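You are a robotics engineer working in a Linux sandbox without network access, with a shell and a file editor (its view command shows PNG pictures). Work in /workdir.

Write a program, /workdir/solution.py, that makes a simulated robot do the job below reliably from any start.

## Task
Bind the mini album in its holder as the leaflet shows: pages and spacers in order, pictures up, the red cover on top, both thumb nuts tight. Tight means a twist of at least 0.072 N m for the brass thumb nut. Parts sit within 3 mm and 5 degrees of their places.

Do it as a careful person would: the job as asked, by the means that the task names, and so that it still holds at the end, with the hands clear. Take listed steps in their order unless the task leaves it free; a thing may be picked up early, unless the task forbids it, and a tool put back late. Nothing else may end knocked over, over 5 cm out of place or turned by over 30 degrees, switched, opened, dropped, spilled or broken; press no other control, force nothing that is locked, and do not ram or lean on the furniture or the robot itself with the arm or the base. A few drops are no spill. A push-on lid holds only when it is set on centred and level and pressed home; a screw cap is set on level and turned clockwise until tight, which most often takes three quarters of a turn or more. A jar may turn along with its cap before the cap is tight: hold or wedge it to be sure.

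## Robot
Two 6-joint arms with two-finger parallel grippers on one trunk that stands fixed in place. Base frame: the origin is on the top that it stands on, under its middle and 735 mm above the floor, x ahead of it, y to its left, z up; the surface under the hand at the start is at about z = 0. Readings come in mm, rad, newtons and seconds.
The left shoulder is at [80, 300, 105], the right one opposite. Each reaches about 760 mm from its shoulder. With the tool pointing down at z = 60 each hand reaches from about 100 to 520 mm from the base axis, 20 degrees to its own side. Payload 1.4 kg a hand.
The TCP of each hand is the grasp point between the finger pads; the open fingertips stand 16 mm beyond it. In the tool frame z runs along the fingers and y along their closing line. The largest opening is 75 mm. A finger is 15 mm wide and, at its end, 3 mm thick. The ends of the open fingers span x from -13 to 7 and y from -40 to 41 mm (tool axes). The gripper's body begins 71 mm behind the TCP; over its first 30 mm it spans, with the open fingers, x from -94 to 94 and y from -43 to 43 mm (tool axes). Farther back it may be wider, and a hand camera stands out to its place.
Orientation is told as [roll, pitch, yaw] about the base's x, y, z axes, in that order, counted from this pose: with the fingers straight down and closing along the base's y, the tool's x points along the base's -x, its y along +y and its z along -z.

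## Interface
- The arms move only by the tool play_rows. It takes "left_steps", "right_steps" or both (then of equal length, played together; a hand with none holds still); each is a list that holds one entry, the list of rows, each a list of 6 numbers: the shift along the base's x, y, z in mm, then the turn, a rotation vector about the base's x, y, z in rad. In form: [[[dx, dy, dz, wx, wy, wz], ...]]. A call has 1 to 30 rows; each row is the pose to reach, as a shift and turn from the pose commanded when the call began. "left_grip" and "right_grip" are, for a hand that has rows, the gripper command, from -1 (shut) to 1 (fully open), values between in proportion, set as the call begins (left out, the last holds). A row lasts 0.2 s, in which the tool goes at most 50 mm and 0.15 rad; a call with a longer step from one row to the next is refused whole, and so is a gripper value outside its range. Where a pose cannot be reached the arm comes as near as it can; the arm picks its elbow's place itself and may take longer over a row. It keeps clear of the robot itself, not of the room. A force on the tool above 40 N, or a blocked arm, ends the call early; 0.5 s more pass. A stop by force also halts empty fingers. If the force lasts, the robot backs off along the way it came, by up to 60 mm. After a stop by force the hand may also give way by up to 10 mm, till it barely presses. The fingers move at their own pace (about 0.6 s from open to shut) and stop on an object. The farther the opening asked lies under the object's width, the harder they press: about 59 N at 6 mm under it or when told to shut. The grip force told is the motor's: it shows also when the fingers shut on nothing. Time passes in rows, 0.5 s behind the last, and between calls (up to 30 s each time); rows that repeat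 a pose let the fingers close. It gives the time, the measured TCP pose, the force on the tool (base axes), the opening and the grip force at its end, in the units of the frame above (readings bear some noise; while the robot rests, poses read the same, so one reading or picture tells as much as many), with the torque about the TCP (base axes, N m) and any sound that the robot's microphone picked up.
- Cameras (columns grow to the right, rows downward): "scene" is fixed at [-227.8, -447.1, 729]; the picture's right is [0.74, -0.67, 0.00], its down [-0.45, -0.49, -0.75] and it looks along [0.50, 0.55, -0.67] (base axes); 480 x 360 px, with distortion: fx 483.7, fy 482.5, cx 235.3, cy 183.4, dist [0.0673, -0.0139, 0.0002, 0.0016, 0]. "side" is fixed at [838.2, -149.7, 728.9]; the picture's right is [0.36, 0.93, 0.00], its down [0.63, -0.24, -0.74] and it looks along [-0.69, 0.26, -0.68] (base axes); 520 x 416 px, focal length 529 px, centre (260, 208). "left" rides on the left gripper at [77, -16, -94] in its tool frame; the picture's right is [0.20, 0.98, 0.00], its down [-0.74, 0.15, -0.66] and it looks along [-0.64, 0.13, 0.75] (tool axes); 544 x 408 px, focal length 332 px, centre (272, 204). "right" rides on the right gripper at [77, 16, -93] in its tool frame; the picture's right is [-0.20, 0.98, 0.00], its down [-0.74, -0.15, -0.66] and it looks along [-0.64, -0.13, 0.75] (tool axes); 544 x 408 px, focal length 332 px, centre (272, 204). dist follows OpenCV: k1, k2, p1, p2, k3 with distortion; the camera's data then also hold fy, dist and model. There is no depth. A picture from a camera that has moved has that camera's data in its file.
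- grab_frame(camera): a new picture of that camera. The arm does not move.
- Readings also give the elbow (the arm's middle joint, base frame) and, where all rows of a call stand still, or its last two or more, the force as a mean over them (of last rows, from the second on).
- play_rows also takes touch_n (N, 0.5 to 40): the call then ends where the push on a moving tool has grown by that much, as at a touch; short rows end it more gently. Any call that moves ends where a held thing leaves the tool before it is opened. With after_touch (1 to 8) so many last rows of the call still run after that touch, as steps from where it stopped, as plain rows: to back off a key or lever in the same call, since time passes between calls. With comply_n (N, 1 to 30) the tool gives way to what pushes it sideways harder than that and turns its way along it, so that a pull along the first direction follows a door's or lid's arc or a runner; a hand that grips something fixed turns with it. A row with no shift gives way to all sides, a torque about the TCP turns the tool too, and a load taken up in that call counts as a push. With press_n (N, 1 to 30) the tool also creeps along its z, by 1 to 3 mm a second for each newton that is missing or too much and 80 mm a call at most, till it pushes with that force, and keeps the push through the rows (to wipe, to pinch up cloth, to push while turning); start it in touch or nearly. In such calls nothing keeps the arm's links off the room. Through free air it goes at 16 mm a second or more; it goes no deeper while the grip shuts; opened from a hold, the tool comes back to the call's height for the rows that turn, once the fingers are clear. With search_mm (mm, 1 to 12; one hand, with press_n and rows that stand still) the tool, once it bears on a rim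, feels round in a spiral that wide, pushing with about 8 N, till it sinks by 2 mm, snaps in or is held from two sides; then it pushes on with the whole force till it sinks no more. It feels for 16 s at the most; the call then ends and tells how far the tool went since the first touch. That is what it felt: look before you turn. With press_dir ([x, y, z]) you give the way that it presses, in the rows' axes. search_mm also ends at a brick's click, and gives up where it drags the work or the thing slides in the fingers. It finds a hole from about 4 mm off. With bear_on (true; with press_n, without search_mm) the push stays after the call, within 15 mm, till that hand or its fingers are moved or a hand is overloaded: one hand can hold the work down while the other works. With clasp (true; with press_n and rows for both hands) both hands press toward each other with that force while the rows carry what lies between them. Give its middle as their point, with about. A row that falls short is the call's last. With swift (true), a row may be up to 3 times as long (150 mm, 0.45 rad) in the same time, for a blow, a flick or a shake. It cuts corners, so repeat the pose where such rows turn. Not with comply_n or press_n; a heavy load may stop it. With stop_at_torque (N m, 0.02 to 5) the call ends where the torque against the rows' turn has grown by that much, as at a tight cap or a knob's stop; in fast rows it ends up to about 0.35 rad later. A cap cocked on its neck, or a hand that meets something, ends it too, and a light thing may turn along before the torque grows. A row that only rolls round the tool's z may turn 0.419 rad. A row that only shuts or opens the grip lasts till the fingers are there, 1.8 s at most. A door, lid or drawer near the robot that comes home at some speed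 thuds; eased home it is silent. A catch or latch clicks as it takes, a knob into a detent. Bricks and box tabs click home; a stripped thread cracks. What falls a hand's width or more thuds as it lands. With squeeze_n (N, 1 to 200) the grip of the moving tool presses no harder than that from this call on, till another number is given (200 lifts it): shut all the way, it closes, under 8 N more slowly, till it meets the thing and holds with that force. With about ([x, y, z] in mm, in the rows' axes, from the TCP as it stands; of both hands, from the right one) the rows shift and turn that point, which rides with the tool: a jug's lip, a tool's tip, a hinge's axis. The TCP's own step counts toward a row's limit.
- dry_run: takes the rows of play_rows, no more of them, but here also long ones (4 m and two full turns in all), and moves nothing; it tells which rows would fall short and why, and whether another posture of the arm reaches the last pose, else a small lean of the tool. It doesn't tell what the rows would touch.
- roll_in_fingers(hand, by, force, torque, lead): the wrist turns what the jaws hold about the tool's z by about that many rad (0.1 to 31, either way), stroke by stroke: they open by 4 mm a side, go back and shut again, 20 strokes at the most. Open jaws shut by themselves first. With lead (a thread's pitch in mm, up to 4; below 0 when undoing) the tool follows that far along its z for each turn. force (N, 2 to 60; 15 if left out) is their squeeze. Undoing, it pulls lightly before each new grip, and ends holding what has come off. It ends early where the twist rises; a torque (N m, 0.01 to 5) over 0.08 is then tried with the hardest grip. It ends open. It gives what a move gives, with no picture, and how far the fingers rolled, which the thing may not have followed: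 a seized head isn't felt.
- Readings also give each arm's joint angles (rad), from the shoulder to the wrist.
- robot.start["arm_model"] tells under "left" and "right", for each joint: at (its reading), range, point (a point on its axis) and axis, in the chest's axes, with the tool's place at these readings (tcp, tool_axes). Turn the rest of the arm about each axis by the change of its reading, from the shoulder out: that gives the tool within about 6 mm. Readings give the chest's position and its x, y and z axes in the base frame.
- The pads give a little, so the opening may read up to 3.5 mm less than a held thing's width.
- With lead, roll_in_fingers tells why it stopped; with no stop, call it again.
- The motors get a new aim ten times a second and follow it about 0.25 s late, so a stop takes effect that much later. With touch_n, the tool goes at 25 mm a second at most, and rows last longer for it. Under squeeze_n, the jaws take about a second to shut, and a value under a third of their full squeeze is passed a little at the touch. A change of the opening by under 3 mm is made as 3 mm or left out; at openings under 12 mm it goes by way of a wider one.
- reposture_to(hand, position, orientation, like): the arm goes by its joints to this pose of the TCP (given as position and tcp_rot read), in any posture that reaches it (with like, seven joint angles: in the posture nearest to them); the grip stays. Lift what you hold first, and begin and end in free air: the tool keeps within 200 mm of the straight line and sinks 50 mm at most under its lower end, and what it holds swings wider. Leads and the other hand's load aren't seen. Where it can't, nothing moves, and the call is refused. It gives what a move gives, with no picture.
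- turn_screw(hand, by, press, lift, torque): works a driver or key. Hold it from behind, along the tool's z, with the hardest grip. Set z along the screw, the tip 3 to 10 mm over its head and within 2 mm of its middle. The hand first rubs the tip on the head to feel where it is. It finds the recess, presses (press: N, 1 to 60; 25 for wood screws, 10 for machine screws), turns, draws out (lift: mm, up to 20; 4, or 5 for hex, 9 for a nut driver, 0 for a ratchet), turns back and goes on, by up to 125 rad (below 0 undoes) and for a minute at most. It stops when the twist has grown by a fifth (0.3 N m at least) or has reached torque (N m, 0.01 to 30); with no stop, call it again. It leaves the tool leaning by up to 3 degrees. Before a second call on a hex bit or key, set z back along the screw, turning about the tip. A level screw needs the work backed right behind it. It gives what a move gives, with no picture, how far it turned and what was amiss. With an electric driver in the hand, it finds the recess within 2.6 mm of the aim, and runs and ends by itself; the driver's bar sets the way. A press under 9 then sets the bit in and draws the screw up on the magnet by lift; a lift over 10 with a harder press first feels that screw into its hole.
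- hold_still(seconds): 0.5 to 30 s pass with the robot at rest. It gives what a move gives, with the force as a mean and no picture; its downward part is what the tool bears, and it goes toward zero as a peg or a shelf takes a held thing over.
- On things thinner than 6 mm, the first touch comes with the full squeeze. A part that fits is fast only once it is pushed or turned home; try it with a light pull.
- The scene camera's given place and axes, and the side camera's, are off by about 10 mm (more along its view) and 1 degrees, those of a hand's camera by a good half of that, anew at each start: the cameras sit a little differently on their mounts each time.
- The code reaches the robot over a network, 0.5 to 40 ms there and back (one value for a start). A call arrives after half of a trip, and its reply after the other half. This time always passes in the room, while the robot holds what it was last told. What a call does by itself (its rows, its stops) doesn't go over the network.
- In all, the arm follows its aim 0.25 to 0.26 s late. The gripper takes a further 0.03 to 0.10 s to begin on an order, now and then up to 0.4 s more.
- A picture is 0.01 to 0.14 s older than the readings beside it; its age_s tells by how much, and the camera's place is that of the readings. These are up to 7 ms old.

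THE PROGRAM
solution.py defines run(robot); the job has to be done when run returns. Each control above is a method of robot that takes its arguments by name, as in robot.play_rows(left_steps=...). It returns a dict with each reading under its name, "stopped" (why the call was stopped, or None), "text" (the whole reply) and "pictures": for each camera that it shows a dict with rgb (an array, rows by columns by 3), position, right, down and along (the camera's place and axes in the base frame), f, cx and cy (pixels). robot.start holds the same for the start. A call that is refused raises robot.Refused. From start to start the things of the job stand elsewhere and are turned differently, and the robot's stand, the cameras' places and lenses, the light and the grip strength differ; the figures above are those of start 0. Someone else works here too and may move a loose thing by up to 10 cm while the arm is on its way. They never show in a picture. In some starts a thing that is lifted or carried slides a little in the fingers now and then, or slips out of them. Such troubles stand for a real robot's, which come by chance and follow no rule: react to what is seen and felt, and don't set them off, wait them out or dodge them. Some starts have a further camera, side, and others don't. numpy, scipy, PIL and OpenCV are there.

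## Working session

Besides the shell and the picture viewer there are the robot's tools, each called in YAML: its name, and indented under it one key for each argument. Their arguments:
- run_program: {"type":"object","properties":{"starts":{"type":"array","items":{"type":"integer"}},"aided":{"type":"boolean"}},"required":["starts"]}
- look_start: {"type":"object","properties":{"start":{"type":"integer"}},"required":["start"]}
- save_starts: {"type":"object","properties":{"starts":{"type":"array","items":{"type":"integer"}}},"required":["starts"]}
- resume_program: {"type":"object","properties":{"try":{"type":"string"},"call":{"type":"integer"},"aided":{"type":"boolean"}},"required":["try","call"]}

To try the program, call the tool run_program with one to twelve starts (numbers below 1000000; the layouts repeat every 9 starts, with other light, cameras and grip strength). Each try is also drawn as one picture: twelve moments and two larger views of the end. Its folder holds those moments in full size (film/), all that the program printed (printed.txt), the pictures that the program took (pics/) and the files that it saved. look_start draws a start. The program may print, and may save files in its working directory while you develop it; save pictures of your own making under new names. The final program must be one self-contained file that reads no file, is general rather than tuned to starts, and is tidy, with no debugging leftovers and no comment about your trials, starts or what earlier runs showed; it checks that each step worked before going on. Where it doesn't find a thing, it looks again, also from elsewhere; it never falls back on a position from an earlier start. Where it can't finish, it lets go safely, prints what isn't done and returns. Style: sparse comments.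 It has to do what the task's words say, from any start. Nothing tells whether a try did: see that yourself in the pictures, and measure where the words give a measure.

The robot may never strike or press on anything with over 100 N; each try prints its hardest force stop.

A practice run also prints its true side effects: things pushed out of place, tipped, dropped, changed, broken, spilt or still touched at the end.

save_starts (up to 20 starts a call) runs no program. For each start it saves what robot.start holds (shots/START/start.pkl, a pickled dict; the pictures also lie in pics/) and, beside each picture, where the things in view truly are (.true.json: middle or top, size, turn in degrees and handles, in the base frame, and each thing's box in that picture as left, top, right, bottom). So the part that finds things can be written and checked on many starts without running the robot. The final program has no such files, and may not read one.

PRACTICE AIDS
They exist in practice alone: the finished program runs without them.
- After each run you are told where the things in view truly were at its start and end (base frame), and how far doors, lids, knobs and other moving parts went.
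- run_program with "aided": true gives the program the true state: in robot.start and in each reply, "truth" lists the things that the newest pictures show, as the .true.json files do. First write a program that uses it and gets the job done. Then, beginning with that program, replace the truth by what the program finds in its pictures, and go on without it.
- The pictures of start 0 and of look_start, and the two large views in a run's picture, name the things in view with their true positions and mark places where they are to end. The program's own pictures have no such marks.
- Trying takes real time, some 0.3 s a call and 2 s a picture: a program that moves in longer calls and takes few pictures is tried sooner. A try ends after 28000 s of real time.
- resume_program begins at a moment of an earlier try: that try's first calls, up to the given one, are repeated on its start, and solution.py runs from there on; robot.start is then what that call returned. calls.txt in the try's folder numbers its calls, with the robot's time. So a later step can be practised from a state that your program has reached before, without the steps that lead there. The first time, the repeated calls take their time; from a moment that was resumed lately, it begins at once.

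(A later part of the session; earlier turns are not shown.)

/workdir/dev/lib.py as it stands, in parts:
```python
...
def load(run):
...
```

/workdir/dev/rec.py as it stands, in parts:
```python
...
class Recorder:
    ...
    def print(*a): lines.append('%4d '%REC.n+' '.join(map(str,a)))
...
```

```bash
cd /workdir; sed -n 1,345p src/e_job.py
```

```text
# ---------------------------------------------------------------- the job

SPACER, COVER, NUT = Sheet("spacer", "brown", 8.0), Sheet("red cover", "red"), Nut()
ORDER = [Sheet("blue page", "blue"), SPACER, Sheet("yellow page", "yellow"), SPACER, Sheet("pink page", "pink"), SPACER,
         Sheet("green page", "green"), SPACER, Sheet("title page", "white"), COVER]
POSTS = np.array([[-HOLE_X, HOLE_Y], [HOLE_X, HOLE_Y]])
FULL, THREAD_START = THICK * len(ORDER), 34.7
TIPS = np.array([0, 0, TIP_Z])
CLEAR_Z, TRIES = 70.0, 6
SQUEEZE, TURNING_SQUEEZE, HINDERED = 30.0, 22.0, 10.0
TIGHT, IDLE_TWIST, NUT_DEPTH = 0.072, 0.06, 7.5
LYING, ASTRAY = spread(6, 6, 0.3, 0.004, 0.004, 0.1), spread(6, 6, 5, 0.06, 0.06, 0.1)
TABLE = np.array([(x, y, REST_Z) for x in range(110, 490, 25) for y in range(-320, 490, 25)])
ASIDE = [(0, 0), (0, 0), (0, 0.7), (0, -0.7), (0.7, 0), (-0.7, 0), (0.9, 0.9), (-0.9, -0.9), (-0.9, 0.9), (0.9, -0.9),
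         (0, 1.4), (0, -1.4), (1.5, 0), (-1.5, 0)]


class Part:
    """A loose thing at the pose T where it was last seen, from eye; it is astray if it may lie at any height and tilt.

    held and grasped are its present and its first pose in the hand's frame; seat is its place
    in the back cover's frame, at height 0.
    """

    def __init__(self, thing, T, merit, astray, eye):
        self.thing, self.T, self.merit, self.astray, self.eye = thing, T, merit, astray, eye
        self.sure, self.promise = False, 80 * (merit - 0.5)
        self.held = self.grasped = self.yaw = None
        self.seat = flat(0, HOLE_Y - thing.hole_y, thing.height)

    def confirms(self, other):
        """A drawing on the leaflet may pass for a part, but not at the same spot from two places."""
        agree = norm(self.T[:2, 3] - other.T[:2, 3]) < (16 if self.thing.is_page else 8)
        return agree and norm(self.eye - other.eye) > 40 and self.merit + other.merit > 1.5

    @property
    def middle(self):
        """The point of the underside that lies between the holes, in the hand's frame."""
        return apply(self.held, self.thing.holes.mean(0) - (0, 0, self.thing.height))


def grip_pose(along, pitch, yaw, depth):
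    """The hand in a part's frame, its lowest fingertip corner this far under the part's top."""
    return flat(0, 0, 0, yaw) @ tool((-along, 0, 5.7 * abs(math.sin(pitch)) - depth), 0, pitch) @ pose(-TIPS)


def opening_for(thing):
    return min(75, thing.width + 18)


def with_tips_at(hand, z):
    return raised(hand, z - apply(hand, TIPS)[2])


def in_view(camera, points):
    """Which points show well, above the fingers."""
    x, y, z = apply(inv(camera), points).T
    return (np.abs(x) < np.minimum(0.62 * z, 140)) & (y > -0.5 * z) & (y < -0.08 * z)


class Job:
    def __init__(self, robot):
        self.robot, self.calibration, self.holder = robot, Calibration(), Holder()
        self.arms = [Arm(robot, side, self.calibration) for side in ("left", "right")]
        self.parts, self.vacated, self.todo, self.cover_shift = [], [], ORDER + [NUT, NUT], np.eye(4)
        self.busy = self.in_hand = self.on_posts = None
        self.rear, self.leeway, self.trouble_spot = 0.0, 8.0, None

    @property
    def back_cover(self):
        return self.calibration.holder @ self.cover_shift

    def park(self, arm):
        arm.travel(tool((300, 330 * arm.sign, 120), 0, -0.1))

    def take_turn(self, arm):
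        if self.busy not in (None, arm):
            self.park(self.busy)
        self.busy = arm

    # The holder

    def find_holder(self, arm, shot):
        centre = flat(*shot.ray_to(shot.centre - (0, 70), HOLDER_Z)[0])
        found = [shot.fit(self.holder, T, spread(15, 15, 15, 0.07, 0.07, 0.1), (9, 6, 4, 3, 2, 1.5, 1.5))
                 for lift in (0, -14, 14) for T in shot.search(self.holder, raised(centre, lift), 130, self.holder.yaws, 3, 2.5)]
        fit = max(found, key=lambda f: f.support * min(f.visible, 0.6))
        print("   holder", arm.side, round(fit.support, 2), round(fit.visible, 2), fit.T[:3, 3])  # DEV
        if fit.support < 0.8 or fit.visible < 0.5:
            return False
        if self.calibration.first_seen is None:
            self.calibration.first_seen = flat(*fit.T[:2, 3], HOLDER_Z, yaw_of(fit.T))
        arm.learn(shot, fit, self.calibration.holder, None)
        return True

    def sight_holder(self, arm, shot, pushed=False):
        """Corrects the calibration by what shows of the holder."""
        if pushed:
            self.calibration.loosen(arm.index)
        expected = self.calibration.holder
        doubt = arm.doubt(expected, None)[1]
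        view = shot.without(expected, [box(61, 30, 0, self.holder.stack)]) if self.holder.stack else shot
        if self.holder.stack == FULL:
            view = view.without(expected, [box(9, 9, FULL, POST_HEIGHT + 6, x, y) for x, y in POSTS])
        starts = [expected]
        if doubt[0, 0] + doubt[1, 1] > 3:
            starts += view.search(self.holder, expected, 14, np.radians([-3, -1.5, 0, 1.5, 3]), 2)
        fit = view.best_fit(self.holder, starts, doubt, expected)
        if fit.support < 0.8 and not pushed:
            return self.sight_holder(arm, shot, True)
        self.robot.note("holder", arm=arm.side, shot=view, fit=fit, thing=self.holder.stack, off=diff(inv(expected) @ fit.T, np.eye(4)))  # DEV
        if fit.support > 0.65 and fit.good.sum() > 12:
            arm.learn(view, fit, expected, None)
            shot.T = view.T
        else: print("   holder not seen", round(fit.support, 2), fit.good.sum())  # DEV

    def sight_posts(self, shot, bare_from):
        """Finds where the back cover lies within its play in the holder."""
        posts, holder = Posts(bare_from), self.calibration.holder
        doubt = spread(0.8, 0.5, 0.02, 0.001, 0.001, 0.003)
        fit = max((shot.fit(posts, holder @ flat(x, y, 0), doubt, (2, 1.5, 1.5), holder) for x in (-1, 0, 1) for y in (-0.6, 0, 0.6)),
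                  key=lambda f: f.good.sum())
        self.robot.note("posts", shot=shot, fit=fit, thing=bare_from)  # DEV
        print("   posts", round(fit.support, 2), round(fit.visible, 2), diff(inv(holder) @ fit.T, np.eye(4))[[0, 1, 5]] * [1, 1, 1e3])  # DEV
        found = fit.support > 0.72 and fit.visible > 0.4
        shift = diff(inv(holder) @ fit.T, np.eye(4)) if found else diff(self.cover_shift, np.eye(4)) / 2
        self.cover_shift = flat(*np.clip(shift[:2], -1, 1), 0, shift[5])

    def get_bearings(self, arm):
        """Finds the camera's place on the hand, then the holder."""
        self.take_turn(arm)
        pictures = []
        for x, y, pitch in ((330, 300, 0), (260, 290, 0.1), (300, 200, -0.1), (220, 160, 0.1)):
            arm.travel(tool((x, y * arm.sign, 125), 0, pitch), grip=75)
            arm.look()
            pictures.append(arm.picture)
        arm.find_mount(pictures)
        for aside in ((0, 0), (50, -30), (-20, -70), (50, 70), (-20, -150), (80, -130)):
            if self.calibration.first_seen is None:
                x, y = np.add((220, 70), aside)
            else:
                x, y, _ = apply(self.calibration.holder, (-45 + 0.3 * aside[0], 20 * arm.sign + 0.3 * aside[1], 0))
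            arm.travel(tool((x, y, 115), 0, -0.1))
            if self.find_holder(arm, arm.look()):
                break
        else:
            raise Trouble("the holder was not found")
        for x, y, z, yaw in ((-55, 35, 100, 0.25), (-35, 0, 78, 0), (-60, 5, 80, -0.3)):
            arm.travel(self.calibration.holder @ tool((x, y * arm.sign, z), yaw * arm.sign, -0.1))
            self.sight_holder(arm, arm.look())

    # Finding the parts

    def spot(self, arm, shot, thing, starts, astray):
        """Fits a thing from each pose; gives merit, fit and that pose, the best first."""
        found = []
        for T in starts:
            fit = shot.best_fit(thing, [T], arm.doubt(T, ASTRAY if astray else LYING)[1], T, (6, 4, 3, 2, 1.5))
            holes = fit.support_of(1) if thing is NUT else fit.support_of(4, 5)
            colour = shot.colour_match(thing, fit.T) + (0.3 if thing.is_page else 0.55)
            found.append(((0.7 * fit.support + 0.3 * holes) * min(1.0, 0.4 + fit.visible) * min(1.0, colour), fit, T))
        return sorted(found, key=lambda entry: -entry[0])

    def off_posts(self, thing, T):
        """How far a thing's holes are from the posts, seen from above."""
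        holes = apply(inv(self.back_cover) @ T, thing.holes)[:, None, :2]
        return np.linalg.norm(holes - POSTS, axis=2).min(1).max()

    def is_loose(self, thing, T):
        """Whether a thing at this pose is neither on the posts nor within the holder."""
        x, y, z = apply(inv(self.back_cover), T[:3, 3])
        return self.off_posts(thing, T) > 5 and (abs(x) > 80 or abs(y) > 50 or z > 0)

    def gather(self, arm, shot, things, astray):
        """Notes the things of these kinds that a picture shows."""
        x, y, _ = shot.ray_to(shot.centre - (0, 70), 0)[0]
        for part in self.parts:
            part.promise *= 0.5 if in_view(shot.T, part.T[:3, 3]) else 1
        for thing in things:
            grounds = (0, REST_Z, HOLDER_Z + self.holder.stack) if astray else (thing.ground,)
            starts = [T for z in grounds for T in shot.search(thing, flat(x, y, z + thing.height), 150, thing.yaws, 5,
                                                               1.2 if thing is NUT else 2.0)]
            noted = []
            for merit, fit, start in self.spot(arm, shot, thing, starts, astray):
                self.robot.note("spot", arm=arm.side, thing=thing.name, merit=merit, T=fit.T, support=fit.support, visible=fit.visible)  # DEV
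                near = [p for p in self.parts
                        if p.thing is thing and norm(p.T[:2, 3] - fit.T[:2, 3]) < (60 if thing.is_page else 22)]
                if merit < 0.6 or not self.is_loose(thing, fit.T) or any(p in noted for p in near):
                    continue
                T = arm.learn(shot, fit, start, LYING) if merit > 0.8 and thing.is_page and not astray else fit.T
                new = Part(thing, T, merit, astray, shot.T[:3, 3])
                part = max([new] + near, key=lambda p: min(p.merit, 0.85))
                part.sure = any(p.sure or new.confirms(p) for p in near)
                self.parts = [p for p in self.parts if p not in near] + [part]
                noted.append(part)
        # In a glare, a coloured page looks white.
        coloured = [p.T[:2, 3] for p in self.parts if p.sure and p.thing.is_page and p.thing.colour != "white"]
        self.parts = [p for p in self.parts if p.thing.colour != "white" or all(norm(p.T[:2, 3] - c) > 30 for c in coloured)]

    def found(self, thing):
        return [part for part in self.parts if part.thing is thing and part.sure]

    def missing(self):
        return [thing for thing in dict.fromkeys(self.todo) if len(self.found(thing)) < self.todo.count(thing)]

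    def outlooks(self, arm):
        """Poses, high over the things, from which an arm's camera looks over the table."""
        views = []
        for bearing in np.arange(-1.5, 1.6, 0.3):
            for reach in (180, 255, 330):
                x, y = arm.chain.point[0, :2] + reach * np.array([math.cos(bearing), math.sin(bearing)])
                if 160 < x < 340 and -30 < y * arm.sign < 440:
                    views += [tool((x, y, 115), bearing, -0.15) @ flat(0, 0, 0, roll) for roll in (-1.8, -0.9, 0, 0.9, 1.8)]
        return views

    def survey(self, astray):
        """Looks over the table until all parts are found, each time where most is left to see."""
        unseen, self.parts = np.ones(len(TABLE)), [part for part in self.parts if part.sure]
        if self.trouble_spot is not None:
            unseen += 4 * np.exp(-(np.linalg.norm(TABLE[:, :2] - self.trouble_spot, axis=1) / 110) ** 2)
        for arm in sorted(self.arms, key=lambda other: other is not self.busy):
            views = self.outlooks(arm)
            while views and self.missing():
                doubtful = [p for p in self.parts if not p.sure and p.thing in self.missing()]
                points = np.vstack([TABLE] + [p.T[:3, 3] for p in doubtful])
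                own_side = (points[:, 1] - self.calibration.holder[1, 3]) * arm.sign > -60
                weights = np.r_[unseen, [p.promise for p in doubtful]] * own_side
                gains = np.array([weights[in_view(view @ arm.mount, points)].sum() for view in views])
                if gains.max() < 8:
                    break
                ways = np.array([norm(diff(view, arm.hand) * ([1 / 200] * 3 + [0.4] * 3)) for view in views])
                view = views.pop(int((gains / (1 + 0.4 * ways)).argmax()))
                self.take_turn(arm)
                if arm.is_free(view):
                    arm.travel(view, grip=75)
                    shot = arm.look()
                    self.gather(arm, shot, self.missing(), astray)
                    unseen[in_view(shot.T, TABLE)] *= 0.1
                    print("   view", arm.side, view[:2, 3], round(yaw_of(view), 1), round(gains.max()), [(p.thing.name[:3], round(p.promise), round(p.merit, 2)) for p in self.parts if not p.sure], [t.name[:3] for t in self.missing()])  # DEV

    # Picking up

    def seat(self, part, height):
        """A part's pose on the posts, its underside this far over the back cover."""
        return raised(self.back_cover @ part.seat, height)

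    def crowding(self, part, hand):
        """How near the open hand comes to the album, and how far it reaches out over what stands behind the parts."""
        points = apply(hand, np.vstack(Fingers(opening_for(part.thing)).hulls()))
        local = apply(inv(self.calibration.holder), points)
        room = min(np.linalg.norm(np.maximum(np.c_[np.abs(local[:, :2]), local[:, 2]] - corner, 0), axis=1).min()
                   for corner in ((77, 46, 0), (60, 29, self.holder.stack)))
        body = np.vstack([points, apply(hand, box(94, 43, -101, -71))])
        reach = (body[:, 0] - 0.7 * body[:, 2]).max() - self.rear
        return max(0, 10 - room) / 3 + max(0, reach - 12) / 10

    def grips(self, part):
        """The ways to take a part, as cost, the part's yaw in its seat and the hand in the part's frame."""
        thing = part.thing
        if thing is NUT:
            return [(0, -yaw, grip_pose(0, 0, yaw, NUT_DEPTH)) for yaw in np.radians(np.arange(0, 360, 20))]
        alongs = {24: 0, 10: 0.8, -8: 1.6, -24: 2.0} if thing.is_page else {8: 0, -4: 0.6}
        depth = THICK + (0.4 if part.astray or thing is COVER else 1.5)
        return [(cost + 2 * abs(pitch + 0.05), 0 if thing.is_page else yaw, grip_pose(along, pitch, yaw, depth))
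                for yaw in (0, math.pi) for along, cost in alongs.items() for pitch in (-0.35, -0.2, -0.1, 0, 0.15, 0.3, 0.45)]

    def can_reach(self, arm, hand):
        """Whether the hand gets down to a pose, with some leeway toward the robot."""
        inward = arm.chain.point[0, :2] - hand[:2, 3]
        nearer, above = pose(np.r_[self.leeway * inward / norm(inward), 0]), with_tips_at(hand, CLEAR_Z)
        return arm.is_free(above, nearer @ above, nearer @ raised(hand, -4))

    def plan(self, part):
        """The arm and the grip that suit both where a part lies and the holder."""
        ranked = []
        for arm in self.arms:
            seat, shoulder = self.nut_seat(arm) if part.thing is NUT else part.seat, arm.chain.point[0, :2]
            for cost, yaw, grip in self.grips(part):
                hand, room = part.T @ grip, float(norm(part.T[:2, 3] - shoulder) < 540)
                over = raised(self.back_cover @ seat, POST_HEIGHT + 10) @ flat(0, 0, 0, yaw) @ grip
                for goal in (over, with_tips_at(hand, CLEAR_Z), hand):
                    room = min(room, arm.solve(goal)[2]) if room > 0.04 else room
                if room > 0.04:
                    cost += norm(over[:2, 3] - shoulder) / 150 + max(0, norm(hand[:2, 3] - shoulder) - 380) / 70
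                    cost += 0.15 * abs(arm.solve(hand)[1][5]) + 12 * max(0, 0.18 - room) + self.crowding(part, hand)
                    ranked.append((cost, arm, yaw, grip, seat))
        for cost, arm, yaw, grip, seat in sorted(ranked, key=lambda entry: entry[0]):
            self.take_turn(arm)
            if self.can_reach(arm, part.T @ grip):
                print(part.thing.name, arm.side, part.T[:3, 3], apply(grip, TIPS), "pitch", round(-math.asin(grip[0, 2]), 2), "cost", round(cost, 2), "crowding", round(self.crowding(part, part.T @ grip), 2))  # DEV
                part.T, part.seat = part.T @ flat(0, 0, 0, -yaw), seat
                return arm, flat(0, 0, 0, yaw) @ grip
        raise Trouble(f"the {part.thing.name} is out of reach")

    def relocate(self, arm, part, half):
        """Finds a part again near where it was."""
        shot, thing = arm.look(), part.thing
        around = part.T if part.astray else flat(*part.T[:2, 3], thing.ground + thing.height, yaw_of(part.T))
        yaws = thing.yaws if thing is NUT else np.radians(np.arange(-half, half + 1, 2) * 0.7)
        merit, fit, start = self.spot(arm, shot, thing, shot.search(thing, around, half, yaws, 3), part.astray)[0]
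        self.robot.note("part", arm=arm.side, shot=shot, fit=fit, thing=thing, merit=merit)  # DEV
        if merit < 0.5:
            self.vacated = []
            raise Trouble(f"the {thing.name} is not where it was")
        part.T = fit.T if part.astray else arm.learn(shot, fit, start, LYING)

    def lower(self, arm, goal, step):
        """Lowers the empty hand; if it is hindered, later grips keep farther from the robot."""
        arm.go(goal, step=step)
        if norm(arm.force) > HINDERED:
            self.leeway += 6
            raise Trouble(f"something is in the {arm.side} hand's way")

    def pick(self, arm, part, grip):
        thing = part.thing
        arm.travel(with_tips_at(part.T @ grip, CLEAR_Z), grip=opening_for(thing))
        self.relocate(arm, part, 20)
        self.lower(arm, raised(part.T @ grip, 16), 12)
        self.relocate(arm, part, 5)
        limits = (1.2, 0.8, 0.02, 4 * thing.aim_limits[3])
        arm.settle(raised(part.T @ grip, 16), TIPS, (2.5, 3, 0.03, 1.5 * limits[3]))
        self.lower(arm, part.T @ grip, 4)
        for _ in range(3):
            arm.settle(part.T @ grip, TIPS, limits)
            self.relocate(arm, part, 3)
            if arm.excess(part.T @ grip, TIPS, limits).max() < 1.3:
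                break
        print("   grasp error", arm.error(part.T @ grip, TIPS) * [1, 1, 1, 1e3, 1e3, 1e3])  # DEV
        if arm.excess(part.T @ grip, TIPS, limits).max() > 3.5:
            raise Trouble(f"the fingers do not get round the {thing.name}")
        arm.grip(0, SQUEEZE)
        part.held = part.grasped = moved(inv(grip), diff(inv(arm.hand) @ part.T, inv(grip)) * (1, 0, 1, 1, 1, 0))
        self.in_hand = part
        arm.go(raised(arm.hand, 12), step=4)
        arm.go(with_tips_at(arm.hand, CLEAR_Z))
        self.sight_held(arm, part, arm.look())

    def holds(self, arm):
        return self.in_hand is not None and abs(arm.gap - self.in_hand.thing.width) < 5

    def sight_held(self, arm, part, shot):
        """Finds how a part sits in the fingers, also if it has slid or swung in them."""
        thing, expected = part.thing, arm.hand @ part.grasped
```

```bash
cd /workdir; sed -n 346,700p src/e_job.py; cat dev/build.py; ls runs | tail -20
```

```text
        fit = shot.best_fit(thing, [arm.hand @ part.held], thing.in_grip, expected)
        if fit.support < 0.8:
            starts = [arm.hand @ pose(TIPS + (x, 0, z), turn((0, swing, 0))) @ pose(-TIPS) @ part.held
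                      for x in range(-9, 10, 3) for z in (0, 2) for swing in (-0.14, 0, 0.14)]
            slid = max((shot.fit(thing, T, thing.in_grip + thing.sliding) for T in starts), key=lambda f: f.support * f.visible)
            print("   slid?", round(fit.support, 2), round(slid.support, 2), diff(inv(expected) @ slid.T, np.eye(4)) * [1, 1, 1, 1e3, 1e3, 1e3])  # DEV
            if slid.support > fit.support + 0.12:
                fit, part.grasped = slid, inv(arm.hand) @ slid.T
        self.robot.note("held", arm=arm.side, shot=shot, fit=fit, thing=thing, off=diff(inv(expected) @ fit.T, np.eye(4)))  # DEV
        if fit.support < 0.5 or not self.holds(arm):
            raise Trouble(f"the {thing.name} is not right in the fingers")
        part.held = inv(arm.hand) @ fit.T

    def put_down(self, arm, part, T):
        hand = raised(T, 1.5) @ inv(part.held)
        arm.travel(with_tips_at(hand, CLEAR_Z))
        arm.go(hand, step=8)
        arm.grip(opening_for(part.thing))
        self.in_hand, part.T = None, T
        self.parts.append(part)
        arm.go(with_tips_at(arm.hand, CLEAR_Z), step=8)

    def take(self, thing):
        """Picks up a part. A page that can only be had by its far end is first moved to a free place on a rest."""
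        for second_grip in (False, True):
            part = max(self.found(thing), key=lambda p: p.merit)
            self.parts.remove(part)
            arm, grip = self.plan(part)
            self.pick(arm, part, grip)
            reach = [norm(T[:2, 3] - arm.chain.point[0, :2]) for T in self.vacated]
            places = [i for i in np.argsort(reach) if 190 < reach[i] < 480] if apply(grip, TIPS)[0] > 5 and not second_grip else []
            place = next((i for i in places if thing.is_page and self.can_reach(arm, self.vacated[i] @ inv(part.held))), None)
            if place is None:
                self.vacated += [part.T] if thing.is_page and not part.astray else []
                return arm, part
            self.put_down(arm, part, self.vacated.pop(place))

    # Threading

    def sight_both(self, arm, part, pushed=False):
        """Looks at the held part and the holder; gives the picture."""
        shot = arm.look()
        self.sight_held(arm, part, shot)
        self.sight_holder(arm, shot.without(arm.hand @ part.held, [part.thing.hull], 3), pushed)
        shot.T = arm.hand @ arm.mount
        return shot

    def hand_for(self, part, height, shift=(0, 0, 0)):
        return pose(shift) @ self.seat(part, height) @ inv(part.held)

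    def heights(self, arm, part):
        """How far the lower rims of a held part's holes are over the back cover."""
        return apply(inv(self.back_cover) @ arm.hand @ part.held, part.thing.holes)[:, 2] - part.thing.height

    def poised(self, arm, part, step, height, aside):
        """The hand at a height from which a dip of the shoulder alone centres the holes at a step of the posts."""
        twist = arm.jacobian(part.middle)[:, 1]
        twist, level = twist / twist[2], self.hand_for(part, step)
        centre = apply(level, part.middle)
        tilt = turn(twist[3:] * (height - part.thing.threaded - 1))
        return pose(centre + twist[:3] * (height - step) + aside, tilt) @ pose(-centre) @ level

    def dip(self, arm, part, height):
        for _ in range(3):
            drop = self.heights(arm, part).mean() - height
            if drop > 1.2:
                arm.lift(-min(drop, 7), part.middle)

    def poise_over_posts(self, arm, part):
        thing = part.thing
        arm.travel(self.hand_for(part, POST_HEIGHT + 20) if thing is NUT else self.hand_for(part, POST_HEIGHT + 12, (-12, -42, 0)))
        shot = self.sight_both(arm, part)
        self.sight_posts(shot.without(arm.hand @ part.held, [thing.hull]), self.holder.stack + 2)
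        if arm.solve(self.hand_for(part, POST_HEIGHT))[2] < 0.02:
            raise Trouble(f"the {thing.name} has swung too far in the fingers")
        arm.go(self.poised(arm, part, POST_HEIGHT, POST_HEIGHT + 8, 0), step=8)
        arm.settle(self.poised(arm, part, POST_HEIGHT, POST_HEIGHT + 5, 0), part.middle, (1, 1.5, 0.03, 2 * thing.aim_limits[3]), 3)

    def thread(self, arm, part):
        """Works a part over the posts' tips, and a sheet then over the step where their shanks begin.

        At each step it aims and dips; a part that catches is lifted and aimed a little aside. Resting on
        the shanks, it also shows how much too high, and so too near the camera, it has been seen.
        """
        thing = part.thing
        catches, pressed_at, touched, looks, too_high = {POST_HEIGHT: 0, SHANK_HEIGHT: 0}, None, False, 0, 0.4
        for _ in range(90):
            shot = self.sight_both(arm, part, touched)
            heights, looks = self.heights(arm, part), looks + 1
            print("   at", (apply(inv(self.back_cover) @ arm.hand @ part.held, thing.holes) - apply(part.seat, thing.holes)).ravel(), arm.force, pressed_at or "")  # DEV
            if heights.max() < thing.threaded and self.off_posts(thing, arm.hand @ part.held) < 3:
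                print("  through", *catches.values())  # DEV
                return
            at_tips = thing is NUT or heights.max() > POST_HEIGHT - 1.5
            step, under, highest = (POST_HEIGHT, 5.5, 6) if at_tips else (SHANK_HEIGHT, 3.3, 4.5)
            caught = pressed_at == step
            catches[step] += caught
            if catches[step] == len(ASIDE):
                break
            aside = np.r_[ASIDE[catches[step]], 0]
            if not at_tips:
                too_high = np.clip(heights.max() - step - 0.15, -0.5, 1.2) if caught else too_high
                sight = apply(arm.hand, part.middle) - shot.T[:3, 3]
                aside = aside + too_high * sight / sight[2] * (1, 1, 0)
                if heights.max() < 34:
                    self.sight_posts(shot, heights.max() + THICK + 1)
            if caught and np.ptp(heights) > 2 and catches[step] % 3:
                arm.rub(arm.error(self.hand_for(part, step - 3.3, aside), part.middle), part.middle)
                continue
            height = np.clip(heights.mean(), step + 2.7 + np.ptp(heights) / 2, step + highest)
            goal = self.poised(arm, part, step, height, aside)
            print("     excess", arm.excess(goal, part.middle, thing.aim_limits), aside[:2])  # DEV
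            if not caught and arm.excess(goal, part.middle, thing.aim_limits).max() < 1 + 0.2 * looks * (1 if at_tips else looks):
                self.dip(arm, part, step - under)
                pressed_at, touched, looks = step, True, 0
                continue
            if caught:
                arm.lift(step + 3.5 - heights.mean(), part.middle)
            arm.settle(goal, part.middle, thing.aim_limits)
            pressed_at = None
        raise Trouble(f"the {thing.name} does not go onto the posts")

    def lay(self, arm, part):
        """Lowers a threaded sheet until the fingertips are just over the stack, and lets it go."""
        height = self.holder.stack + (3.5 if part.thing.is_page else 6)
        if self.heights(arm, part).mean() > height + 2:
            arm.go(self.hand_for(part, height, (0, -0.3, 0)), step=3)
        arm.grip(part.thing.width + 10)
        self.in_hand = None
        arm.go(with_tips_at(arm.hand, CLEAR_Z), step=8)

    def is_seated(self, arm, part):
        """Whether a sheet lies in its place on the stack, as seen from up to three places."""
        below = self.holder.stack
        self.holder.stack = below + THICK
        for view in (None, (-45, 15, 0), (-35, -15, 0)):
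            if view:
                arm.travel(self.back_cover @ tool(np.add(view, (0, 0, 80)), 0, -0.1), grip=75)
            shot = arm.look()
            self.sight_holder(arm, shot, True)
            self.sight_posts(shot, below + THICK + 2)
            expected = self.seat(part, below)
            fit = shot.best_fit(part.thing, [expected], spread(0.7, 0.7, 1, 0.02, 0.02, 0.01), expected)
            off = diff(fit.T, expected)
            self.robot.note("seated", arm=arm.side, shot=shot, fit=fit, thing=part.thing)  # DEV
            print("   seated", round(fit.support, 2), round(shot.colour_match(part.thing, fit.T), 2), off * [1, 1, 1, 1e3, 1e3, 1e3])  # DEV
            if fit.support > 0.65 and shot.colour_match(part.thing, fit.T) > 0.4 and abs(off[2]) < 1.8 and norm(off[3:]) < 0.06:
                return True
        self.holder.stack = below
        return False

    def rub_home(self, arm):
        """Rubs a sheet that hangs on the posts down with the shut fingers."""
        hand = self.back_cover @ flat(0, HOLE_Y, 0) @ grip_pose(0, -0.1, 0, 0)
        arm.travel(with_tips_at(hand, CLEAR_Z), grip=0)
        for height in np.arange(POST_HEIGHT + THICK, self.holder.stack, -4):
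            arm.go(raised(hand, height), step=4)
            if arm.error(raised(hand, height), TIPS)[2] < -5:
                break
            arm.rub(arm.error(raised(hand, height - 3), TIPS), TIPS)
        arm.go(with_tips_at(arm.hand, CLEAR_Z), step=8)

    def check_sheet(self, arm, part):
        if not self.is_seated(arm, part):
            self.rub_home(arm)
            if not self.is_seated(arm, part):
                self.on_posts = None
                raise Trouble(f"the {part.thing.name} is not in its place")

    # Nuts

    def stroke(self, arm, post):
        """The yaws between which a hand turns the nut on a post."""
        x, y, _ = apply(inv(self.back_cover), arm.chain.point[0])
        middle = math.atan2(HOLE_Y - y, post - x)
        return middle + 1.5, middle - 1.5

    def nut_seat(self, arm):
        """The next post, at a yaw from which the camera sees the holder's near corner."""
        post = POSTS[self.todo.count(NUT) % 2, 0]
        first, last = self.stroke(arm, post)
        outward = first + wrap(math.atan2(-HOLE_X, -post) - first + 1.5) - 1.5
        return flat(post, HOLE_Y, NUT_HEIGHT, np.clip(outward, last + 0.7, first))

    def swing(self, arm, part, yaw, height):
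        """Turns the hand round the post to a yaw."""
        joints = []
        for part.yaw in np.linspace(part.yaw, yaw, 2 + int(abs(yaw - part.yaw) / 0.13))[1:]:
            part.seat = flat(*part.seat[:3, 3], part.yaw)
            joints.append(arm.solve(self.hand_for(part, height))[1])
        arm.follow(joints, unhindered=arm.gap > NUT.width + 4)

    def sight_nut(self, arm, part, height, sure):
        """Looks at a nut on its post and gives its height; where that is sure, the nut serves as a landmark."""
        shot = arm.look()
        self.sight_holder(arm, shot, True)
        expected = self.seat(part, height)
        own = spread(0.3, 0.3, 0.6 if sure else 3, 0.01, 0.01, 0.01)
        starts = [expected] + [pose(way * axis) @ expected for axis in np.eye(3) for way in (-1.8, 1.8)]
        doubt = arm.doubt(expected, own)[1] + spread(1, 1, 0, 0, 0, 0)
        fit = shot.best_fit(NUT, starts, doubt, expected, (6, 4, 3, 2, 1.5))
        self.robot.note("nut", arm=arm.side, shot=shot, fit=fit, thing=NUT)  # DEV
        print("   nut", round(fit.support, 2), "expected", round(height, 1), diff(inv(expected) @ fit.T, np.eye(4))[:3], arm.error(self.hand_for(part, height), TIPS)[:3])  # DEV
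        if fit.support < 0.5:
            raise Trouble("the thumb nut is not on its post")
        return height + (inv(expected) @ arm.learn(shot, fit, expected, own))[2, 3]

    def grip_nut(self, arm, part, height, squeeze):
        self.sight_nut(arm, part, height, True)
        arm.settle(self.hand_for(part, height), TIPS, (1.0, 1.2, 0.03, 0.1), 4)
        arm.grip(0, squeeze)

    def return_to_nut(self, arm, part):
        """Takes hold of a nut that was left on its post, and gives its height."""
        part.held, self.on_posts = inv(grip_pose(0, 0, 0, NUT_DEPTH)), None
        arm.travel(with_tips_at(self.hand_for(part, FULL), CLEAR_Z + 5), grip=opening_for(NUT) - 4)
        height = np.clip(self.sight_nut(arm, part, (FULL + THREAD_START) / 2, False), FULL, THREAD_START)
        self.on_posts = part
        arm.go(self.hand_for(part, height), step=4)
        self.grip_nut(arm, part, height, TURNING_SQUEEZE)
        return height

    def twists_hard(self, arm, part, last, height, idle):
        """Turns on in short steps; tells whether the wrist twisted well over the mark more than once."""
        hard = 0
        for yaw in np.arange(part.yaw - 0.3, last - 0.1, -0.3):
            self.swing(arm, part, yaw, height)
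            print("   twist", arm.twist, "idle", idle, "gap", arm.gap)  # DEV
            hard += arm.twist - idle > 1.7 * TIGHT
            if hard == 3:
                break
        return hard >= 2

    def screw(self, arm, part):
        """Runs a nut down stroke by stroke; the squeeze limits the twist, for the fingers slip on the tight nut."""
        part.seat = self.nut_seat(arm)
        first, last = self.stroke(arm, part.seat[0, 3])
        part.yaw = view = last + (yaw_of(part.seat) - last) % (2 * math.pi)
        height = THREAD_START if self.holds(arm) else self.return_to_nut(arm, part)
        self.in_hand, idle, squeeze, tight = None, [IDLE_TWIST], TURNING_SQUEEZE, False
        for _ in range(24):
            pressing = min(self.heights(arm, part)[0], height + 1) - 1.5
            drop = PITCH * (part.yaw - last) / (2 * math.pi)
            if height > FULL:
                self.swing(arm, part, last, pressing)
                idle += [arm.twist] if height > FULL + 1.5 else []
                print("   turned", round(height, 1), arm.twist, arm.gap)  # DEV
            else:
                tight = self.twists_hard(arm, part, last, pressing, np.median(idle))
                squeeze = min(36, squeeze + 2)
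            height = max(FULL, height - drop)
            arm.grip(opening_for(NUT) - 4)
            part.held = inv(grip_pose(0, 0, 0, NUT_DEPTH))
            if tight:
                break
            self.swing(arm, part, first, height)
            self.grip_nut(arm, part, height, squeeze)
        else:
            raise Trouble("the thumb nut does not get tight")
        self.swing(arm, part, view, height + 3)
        if self.sight_nut(arm, part, height, False) > FULL + 2:
            raise Trouble("the thumb nut does not screw down")
        arm.go(with_tips_at(arm.hand, CLEAR_Z + 10), step=8)

    # The whole

    def add(self, thing):
        """Puts the next thing on the album."""
        if self.on_posts is None:
            if not self.found(thing):
                self.survey(astray=True)
            if not self.found(thing):
                raise Trouble(f"the {thing.name} was not found")
            arm, part = self.take(thing)
            self.poise_over_posts(arm, part)
            self.thread(arm, part)
            self.on_posts = part
            if thing is not NUT:
                self.lay(arm, part)
        (self.screw if thing is NUT else self.check_sheet)(self.busy, self.on_posts)
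        self.on_posts = None

    def withdraw(self):
        """Gets the hand up into free air; a part that it still holds goes back to where it lay."""
        arm, part = self.busy, self.in_hand
        self.trouble_spot = arm.hand[:2, 3]
        if self.on_posts or not self.holds(arm):
            if part and self.off_posts(part.thing, arm.hand @ part.held) < 3:
                self.on_posts = part
            self.in_hand = None
            arm.grip(min(75, arm.gap + 12))
        arm.go(with_tips_at(arm.hand, max(CLEAR_Z + 10, apply(arm.hand, TIPS)[2])), step=8)
        if not arm.aim_known:
            arm.renew_aim()
        if self.in_hand:
            self.put_down(arm, part, part.T)

    def attempt(self, step, *arguments):
        """Runs a step; after a setback it withdraws the hand and tries again."""
        for setbacks in range(TRIES):
            try:
                if setbacks:
                    self.withdraw()
                return step(*arguments)
            except (Trouble, self.robot.Refused) as trouble:
                print("Trouble:", trouble)  # DEV
                self.robot.checkpoint(self, trouble=True)  # DEV
                if setbacks == TRIES - 1:
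                    raise

    def find_parts(self):
        for arm in self.arms:
            self.attempt(self.get_bearings, arm)
        self.attempt(self.survey, False)
        self.rear = max([apply(p.T, p.thing.hull)[:, 0].max() for p in self.parts if p.sure], default=0.0)
        for p in self.parts: print("   ", p.thing.name, p.T[:3, 3], round(math.degrees(yaw_of(p.T))), round(p.merit, 2), p.sure)  # DEV

    def bind(self):
        while self.todo:
            self.robot.checkpoint(self)  # DEV
            self.attempt(self.add, self.todo[0])
            self.todo.pop(0)
        self.attempt(self.park, self.busy)


def run(robot):
    job = Job(robot)
    try:
        job.find_parts()
        job.bind()
        print("The album is bound and both thumb nuts are tight.")
    except (Trouble, robot.Refused) as trouble:
        print(f"Stopped because {trouble}. Not done:", ", ".join(thing.name for thing in job.todo) or "clearing the hands")
        with contextlib.suppress(Trouble, robot.Refused):
            job.withdraw()
            job.park(job.busy)
import sys,glob
# build.py final | dev | path/to/experiment.py  [replay_run calls]
mode=sys.argv[1]
t=''.join(open(f).read() for f in sorted(glob.glob('/workdir/src/*.py')))
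if mode=='final': t=''.join(l for l in t.splitlines(True) if not l.rstrip().endswith('# DEV'))
else:
    if mode!='dev': t+='\n\n'+open(mode).read()
    t+='\nQUIET=200\nREPLAY=%r\n'%((sys.argv[2],int(sys.argv[3])) if len(sys.argv)>2 else None,)
    t+=open('/workdir/dev/rec.py').read()
open('/workdir/solution.py','w').write(t)
compile(t,'solution.py','exec');print(len(t.splitlines()),'lines')
022_start12
022_start13
022_start14
022_start15
022_start16
022_start17
023_start100
023_start101
024_start100
024_start102
024_start103
024_start104
025_start101
025_start102
026_start101
026_start102
027_start103
027_start105
028_start107
028_start108
```

```bash
cd /workdir; ls; ls shots | head -30; python3 - <<'E'
import json,glob
f=sorted(glob.glob('/workdir/shots/*/pics/*scene*.true.json'))[0]
print(f)
d=json.load(open(f))
for t in (d if isinstance(d,list) else d.get('things',d)): print(json.dumps(t)[:260])
E
cat dev/rec.py; cat dev/s.py
```

```text
dev
pics
runs
shots
solution.py
src
start0
tmp
0
1
10
11
12
13
14
15
16
17
2
3
4
5
6
7
8
9
/workdir/shots/0/pics/000_scene.true.json
{"name": "blue album page", "centre": [227.0, -127.0, 12.0], "size": [58.0, 120.0, 6.0], "yaw": -79.0, "tilt": 0, "foot_top_z": [9.0, 15.0], "box": [273, 250, 335, 311]}
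{"name": "chipboard spacer", "centre": [344.0, 234.0, 11.0], "size": [16.0, 120.0, 3.0], "yaw": -1.0, "tilt": 0, "foot_top_z": [9.0, 12.0], "box": [203, 146, 242, 174]}
{"name": "yellow album page", "centre": [203.0, 377.0, 12.0], "size": [58.0, 120.0, 6.0], "yaw": -85.0, "tilt": 0, "foot_top_z": [9.0, 15.0], "box": [122, 140, 165, 174]}
{"name": "chipboard spacer", "centre": [346.0, -73.0, 11.0], "size": [16.0, 120.0, 3.0], "yaw": 4.0, "tilt": 0, "foot_top_z": [9.0, 12.0], "box": [298, 212, 352, 248]}
{"name": "pink album page", "centre": [210.0, -41.0, 12.0], "size": [58.0, 120.0, 6.0], "yaw": -79.0, "tilt": 0, "foot_top_z": [9.0, 15.0], "box": [233, 230, 294, 285]}
{"name": "chipboard spacer", "centre": [390.0, 233.0, 11.0], "size": [16.0, 120.0, 3.0], "yaw": -1.0, "tilt": 0, "foot_top_z": [9.0, 12.0], "box": [218, 139, 257, 165]}
{"name": "green album page", "centre": [218.0, 202.0, 12.0], "size": [58.0, 120.0, 6.0], "yaw": -85.0, "tilt": 0, "foot_top_z": [9.0, 15.0], "box": [158, 171, 217, 212]}
{"name": "chipboard spacer", "centre": [392.0, -70.0, 11.0], "size": [16.0, 120.0, 3.0], "yaw": 4.0, "tilt": 0, "foot_top_z": [9.0, 12.0], "box": [312, 201, 365, 235]}
{"name": "white title page", "centre": [210.0, 289.0, 11.0], "size": [58.0, 120.0, 3.0], "yaw": -85.0, "tilt": 0, "foot_top_z": [9.0, 12.0], "box": [133, 156, 190, 192]}
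{"name": "album front cover", "centre": [244.0, -214.0, 11.0], "size": [58.0, 120.0, 3.0], "yaw": -79.0, "tilt": 0, "foot_top_z": [9.0, 12.0], "box": [317, 272, 360, 328]}
{"name": "brass thumb nut", "centre": [369.0, 99.0, 6.0], "size": [18.0, 18.0, 11.0], "yaw": -97.0, "tilt": 0, "foot_top_z": [0.0, 11.0], "box": [266, 179, 275, 187]}
{"name": "brass thumb nut", "centre": [396.0, 29.0, 6.0], "size": [18.0, 18.0, 11.0], "yaw": -103.0, "tilt": 0, "foot_top_z": [0.0, 11.0], "box": [298, 189, 307, 198]}
{"name": "spacer rest", "centre": [367.0, 233.0, 5.0], "size": [80.0, 60.0, 9.0], "yaw": -1.0, "tilt": 0, "foot_top_z": [0.0, 9.0], "box": [209, 143, 251, 171]}
{"name": "album leaflet", "centre": [538.0, 226.0, 133.0], "size": [420.0, 193.0, 265.0], "yaw": -92.0, "tilt": 0, "foot_top_z": [0.0, 265.0], "box": [202, 10, 385, 189]}
{"name": "letter t type block", "centre": [549.0, -223.0, 12.0], "size": [26.0, 42.0, 23.0], "yaw": 3.0, "tilt": 0, "foot_top_z": [0.0, 23.0]}
{"name": "wood furniture strip", "centre": [492.0, -155.0, 6.0], "size": [144.0, 14.0, 12.0], "yaw": 90.0, "tilt": 0, "foot_top_z": [0.0, 12.0], "box": [370, 196, 383, 209]}


import pickle, traceback, time, io
def _pack(v):
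    if isinstance(v,Shot): return dict(T=v.T.copy(),free=np.packbits(v.free))
    if isinstance(v,Fit): return dict(v.__dict__)
    if isinstance(v,(Sheet,Nut)): return v.name
    return v
class _P(pickle.Pickler):
    def persistent_id(s,o):
        if isinstance(o,Recorder): return ('robot','')
        if isinstance(o,(Sheet,Nut)): return ('thing',o.name)
        if isinstance(o,type) and globals().get(o.__name__) is o and o.__name__!='Rotation': return ('cls',o.__name__)
class _U(pickle.Unpickler):
    def persistent_load(s,p): return REC if p[0]=='robot' else globals()[p[1]] if p[0]=='cls' else {t.name:t for t in ORDER+[NUT]}[p[1]]
class Recorder:
    def __init__(s,robot):
        s.robot=robot; s.start=robot.start; s.Refused=robot.Refused; s.log=[('start',{},robot.start)]; s.n=0; s.states={}
    def __getattr__(s,name):
        def call(**kw):
            s.n+=1
            try: r=getattr(s.robot,name)(**kw)
            except s.Refused as e:
                s.log.append((name,kw,('refused',str(e)))); raise
            s.log.append((name,kw,r)); return r
        return call
    def checkpoint(s,job,**extra):
        f=io.BytesIO(); _P(f).dump((job,extra)); s.states[s.n]=f.getvalue(); print('   checkpoint')
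    def note(s,tag,**kw): s.log.append(('note',tag,dict({k:_pack(v) for k,v in kw.items()},n=s.n)))
def _resume(job,trouble=False):
    if trouble: job.withdraw()
    job.bind()
_run=run
def run(robot):
    global REC,print
    REC=Recorder(robot); lines=[]; import builtins
    def print(*a): lines.append('%4d '%REC.n+' '.join(map(str,a)))
    t=time.process_time(); np.set_printoptions(precision=1,suppress=True,linewidth=170)
    try:
        if REPLAY:
            job,extra=_U(io.BytesIO(pickle.load(open('/workdir/runs/%s/states.pkl'%REPLAY[0],'rb'))[REPLAY[1]])).load(); REC.n=REPLAY[1]
            REC.log.append(('note','resume',dict(n=REC.n,aims={a.side:a.aim for a in job.arms})))
            (globals().get('resume') or _resume)(job,**extra)
        else: _run(REC)
    except Exception: print(traceback.format_exc())
    finally:
        pickle.dump(REC.log,open('log.pkl','wb')); pickle.dump(REC.states,open('states.pkl','wb')); open('out.txt','w').write('\n'.join(lines)+'\n')
        builtins.print('\n'.join(l for l in lines if not l.startswith('     ',4) and not l.startswith('    ',4))[-QUIET:],'\ncpu',round(time.process_time()-t))
from lib import *
# s.py run scale cols [x0,y0,x1,y1] n n n ...
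L,N=load(sys.argv[1]);s=int(sys.argv[2]);a=sys.argv[4:];crop=None
if ',' in a[0]: crop=[int(v) for v in a.pop(0).split(',')]
mont(show(N,[int(v) for v in a],s,crop),'/workdir/tmp/a.png',int(sys.argv[3]),False)
```

```bash
cd /workdir; ls runs/027_start105 | head; sed -n 1,400p runs/027_start105/out.txt | grep -n -i -B3 -A25 'title page' | sed -n 1,110p | cut -c1-200
```

```text
calls.txt
film
film.png
log.pkl
out.txt
pics
printed.txt
solution.py
states.pkl
30- 104     spacer [378.5 254.2  13.5] 107 0.97 True
31- 104     spacer [334.3 241.2  13.2] 107 0.95 True
32- 104     yellow page [206.4 388.2  12. ] 0 0.94 True
33: 104     title page [204.5 299.7  12.1] 0 0.93 True
34- 104    checkpoint
35- 107 blue page right [ 228.9 -134.8   12. ] [-24.    0.   -3.4] pitch -0.2 cost 3.17 crowding 0.0
36- 116    grasp error [-0.2  1.   0.1 -1.  -0.   4.6]
37- 122    posts 0.93 0.58 [-0.1  0.  -0.4]
38- 125    at [ 0.4 -0.2 44.9  0.4 -0.3 46.1] [-1.8 -4.1 -0.7] 
39- 125      excess [1.8 0.  0.  0.1] [0 0]
40- 127    at [ 0.4  0.  45.   0.4 -0.1 46.2] [-0.3 -1.  -0.3] 
41- 127      excess [1.3 0.  0.  0.2] [0 0]
42- 130    at [ 0.  -0.7 34.3  0.  -0.9 34.9] [-2.2 -3.6  0.3] 40.0
43- 130      excess [3.3 0.  0.1 0.6] [-0.5 -0. ]
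44- 132    at [ 0.3 -0.1 34.3  0.3 -0.4 34.8] [-1.5 -0.4  0.3] 
45- 132      excess [2.4 0.  0.1 0.7] [-0.5 -0. ]
46- 134    at [ 0.1  0.3 34.4  0.1  0.5 34.8] [-0.3 -0.3  0.1] 
47- 134      excess [1.  0.  0.2 0.4] [-0.5 -0. ]
48- 136    at [-0.7 -0.1 28.7 -0.7  0.  28.7] [-1.8 -3.9 -0.2] 30.8
49- 136   through 0 0
50- 140    posts 0.92 1.0 [ 0.  -0.4  0. ]
51- 140    seated 0.9 0.84 [ 0.2  0.3  0.1 -3.6  7.2 -1.6]
52- 140    checkpoint
53- 143 spacer left [378.5 254.2  13.5] [ 8.  -0.  -3.9] pitch 0.1 cost 2.1 crowding 0.0
54- 149    grasp error [-0.5  0.2 -0.7  0.3  2.9  1.8]
55- 155    posts 0.95 0.5 [ 0.  -0.3  0.5]
56- 158    at [ 0.2 -0.3 44.3  0.1 -0.6 46.8] [-1.   0.6  1.3] 
57- 158      excess [1.4 0.  0.4 0.8] [0 0]
58- 162    at [ 0.6 -0.3 43.6  0.5 -0.  46.3] [-0.6 -1.2  0.1] 
--
167- 410    posts 0.79 1.0 [ 1.2  0.2 -1.2]
168- 410    seated 0.85 0.93 [ 0.1 -0.4 -0.1 -2.6  1.9 -2.2]
169- 410    checkpoint
170: 436 title page left [204.5 299.7  12.1] [ 8.   0.  -2.8] pitch 0.3 cost 5.96 crowding 0.0
171- 442    grasp error [-0.2 -0.4 -0.2  0.3 -1.8  4.6]
172: 454 title page left [216.  -48.7  12. ] [-24.    0.   -4.5] pitch -0.0 cost 2.18 crowding 0.0
173- 460    grasp error [-0.6  0.7 -0.8  5.   3.3  3.2]
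174- 464    slid? 0.32 0.95 [  0.3   0.1  -7.9  18.7 128.1   5.5]
175- 466    posts 0.93 0.5 [-0.4 -0.2  0.5]
176- 470    at [ 0.6 -0.9 44.4  0.5 -1.  46.7] [-1.8  1.5 -0.5] 
177- 470      excess [1.  0.  0.3 0.5] [0 0]
178- 473    at [-0.8  0.8 33.7 -0.8  0.5 33.6] [-1.1  0.9  0.5] 40.0
179- 473    posts 0.93 1.0 [-0.3 -0.3  0.6]
180- 473      excess [4.4 0.  0.3 0.8] [-0.5 -0.1]
181- 475    at [-0.3 -0.2 33.6 -0.3 -0.4 33.8] [-0.7  0.5 -0.3] 
182- 475    posts 0.89 1.0 [-0.3 -0.2  0.5]
183- 475      excess [0.8 0.  0.1 0.5] [-0.5 -0.1]
184- 477    at [-1.1  0.6 27.7 -1.1  0.5 26.5] [-0.2  0.1  0.6] 30.8
185- 477   through 0 0
186- 480    posts 0.99 1.0 [-0.3 -0.   1.3]
187- 480    seated 0.92 0.9 [-1.   0.5  0.2  1.5  1.6 -0.1]
188- 480    checkpoint
189- 483 red cover right [ 245.7 -221.1   12. ] [-24.    0.   -2.3] pitch -0.2 cost 3.11 crowding 0.0
190- 490    grasp error [ 0.1 -0.1 -0.3  1.  -0.3 -1.2]
191- 496    posts 1.0 0.5 [-0.8  0.   0.2]
192- 501    at [ 0.  -0.2 43.6  0.  -0.3 44.3] [0.4 0.7 0.3] 
193- 501      excess [1.4 0.  0.1 0.1] [0 0]
194- 507    at [-0.2  1.  43.6 -0.2  1.  44. ] [0.3 1.4 0.2] 
195- 507      excess [2.1 0.  0.2 0.2] [0 0]
196- 511    at [ 0.6  0.2 43.6  0.6  0.3 44.2] [-0.5 -0.5  0.3] 
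197- 511      excess [1.3 0.  0.2 0.2] [0 0]
```

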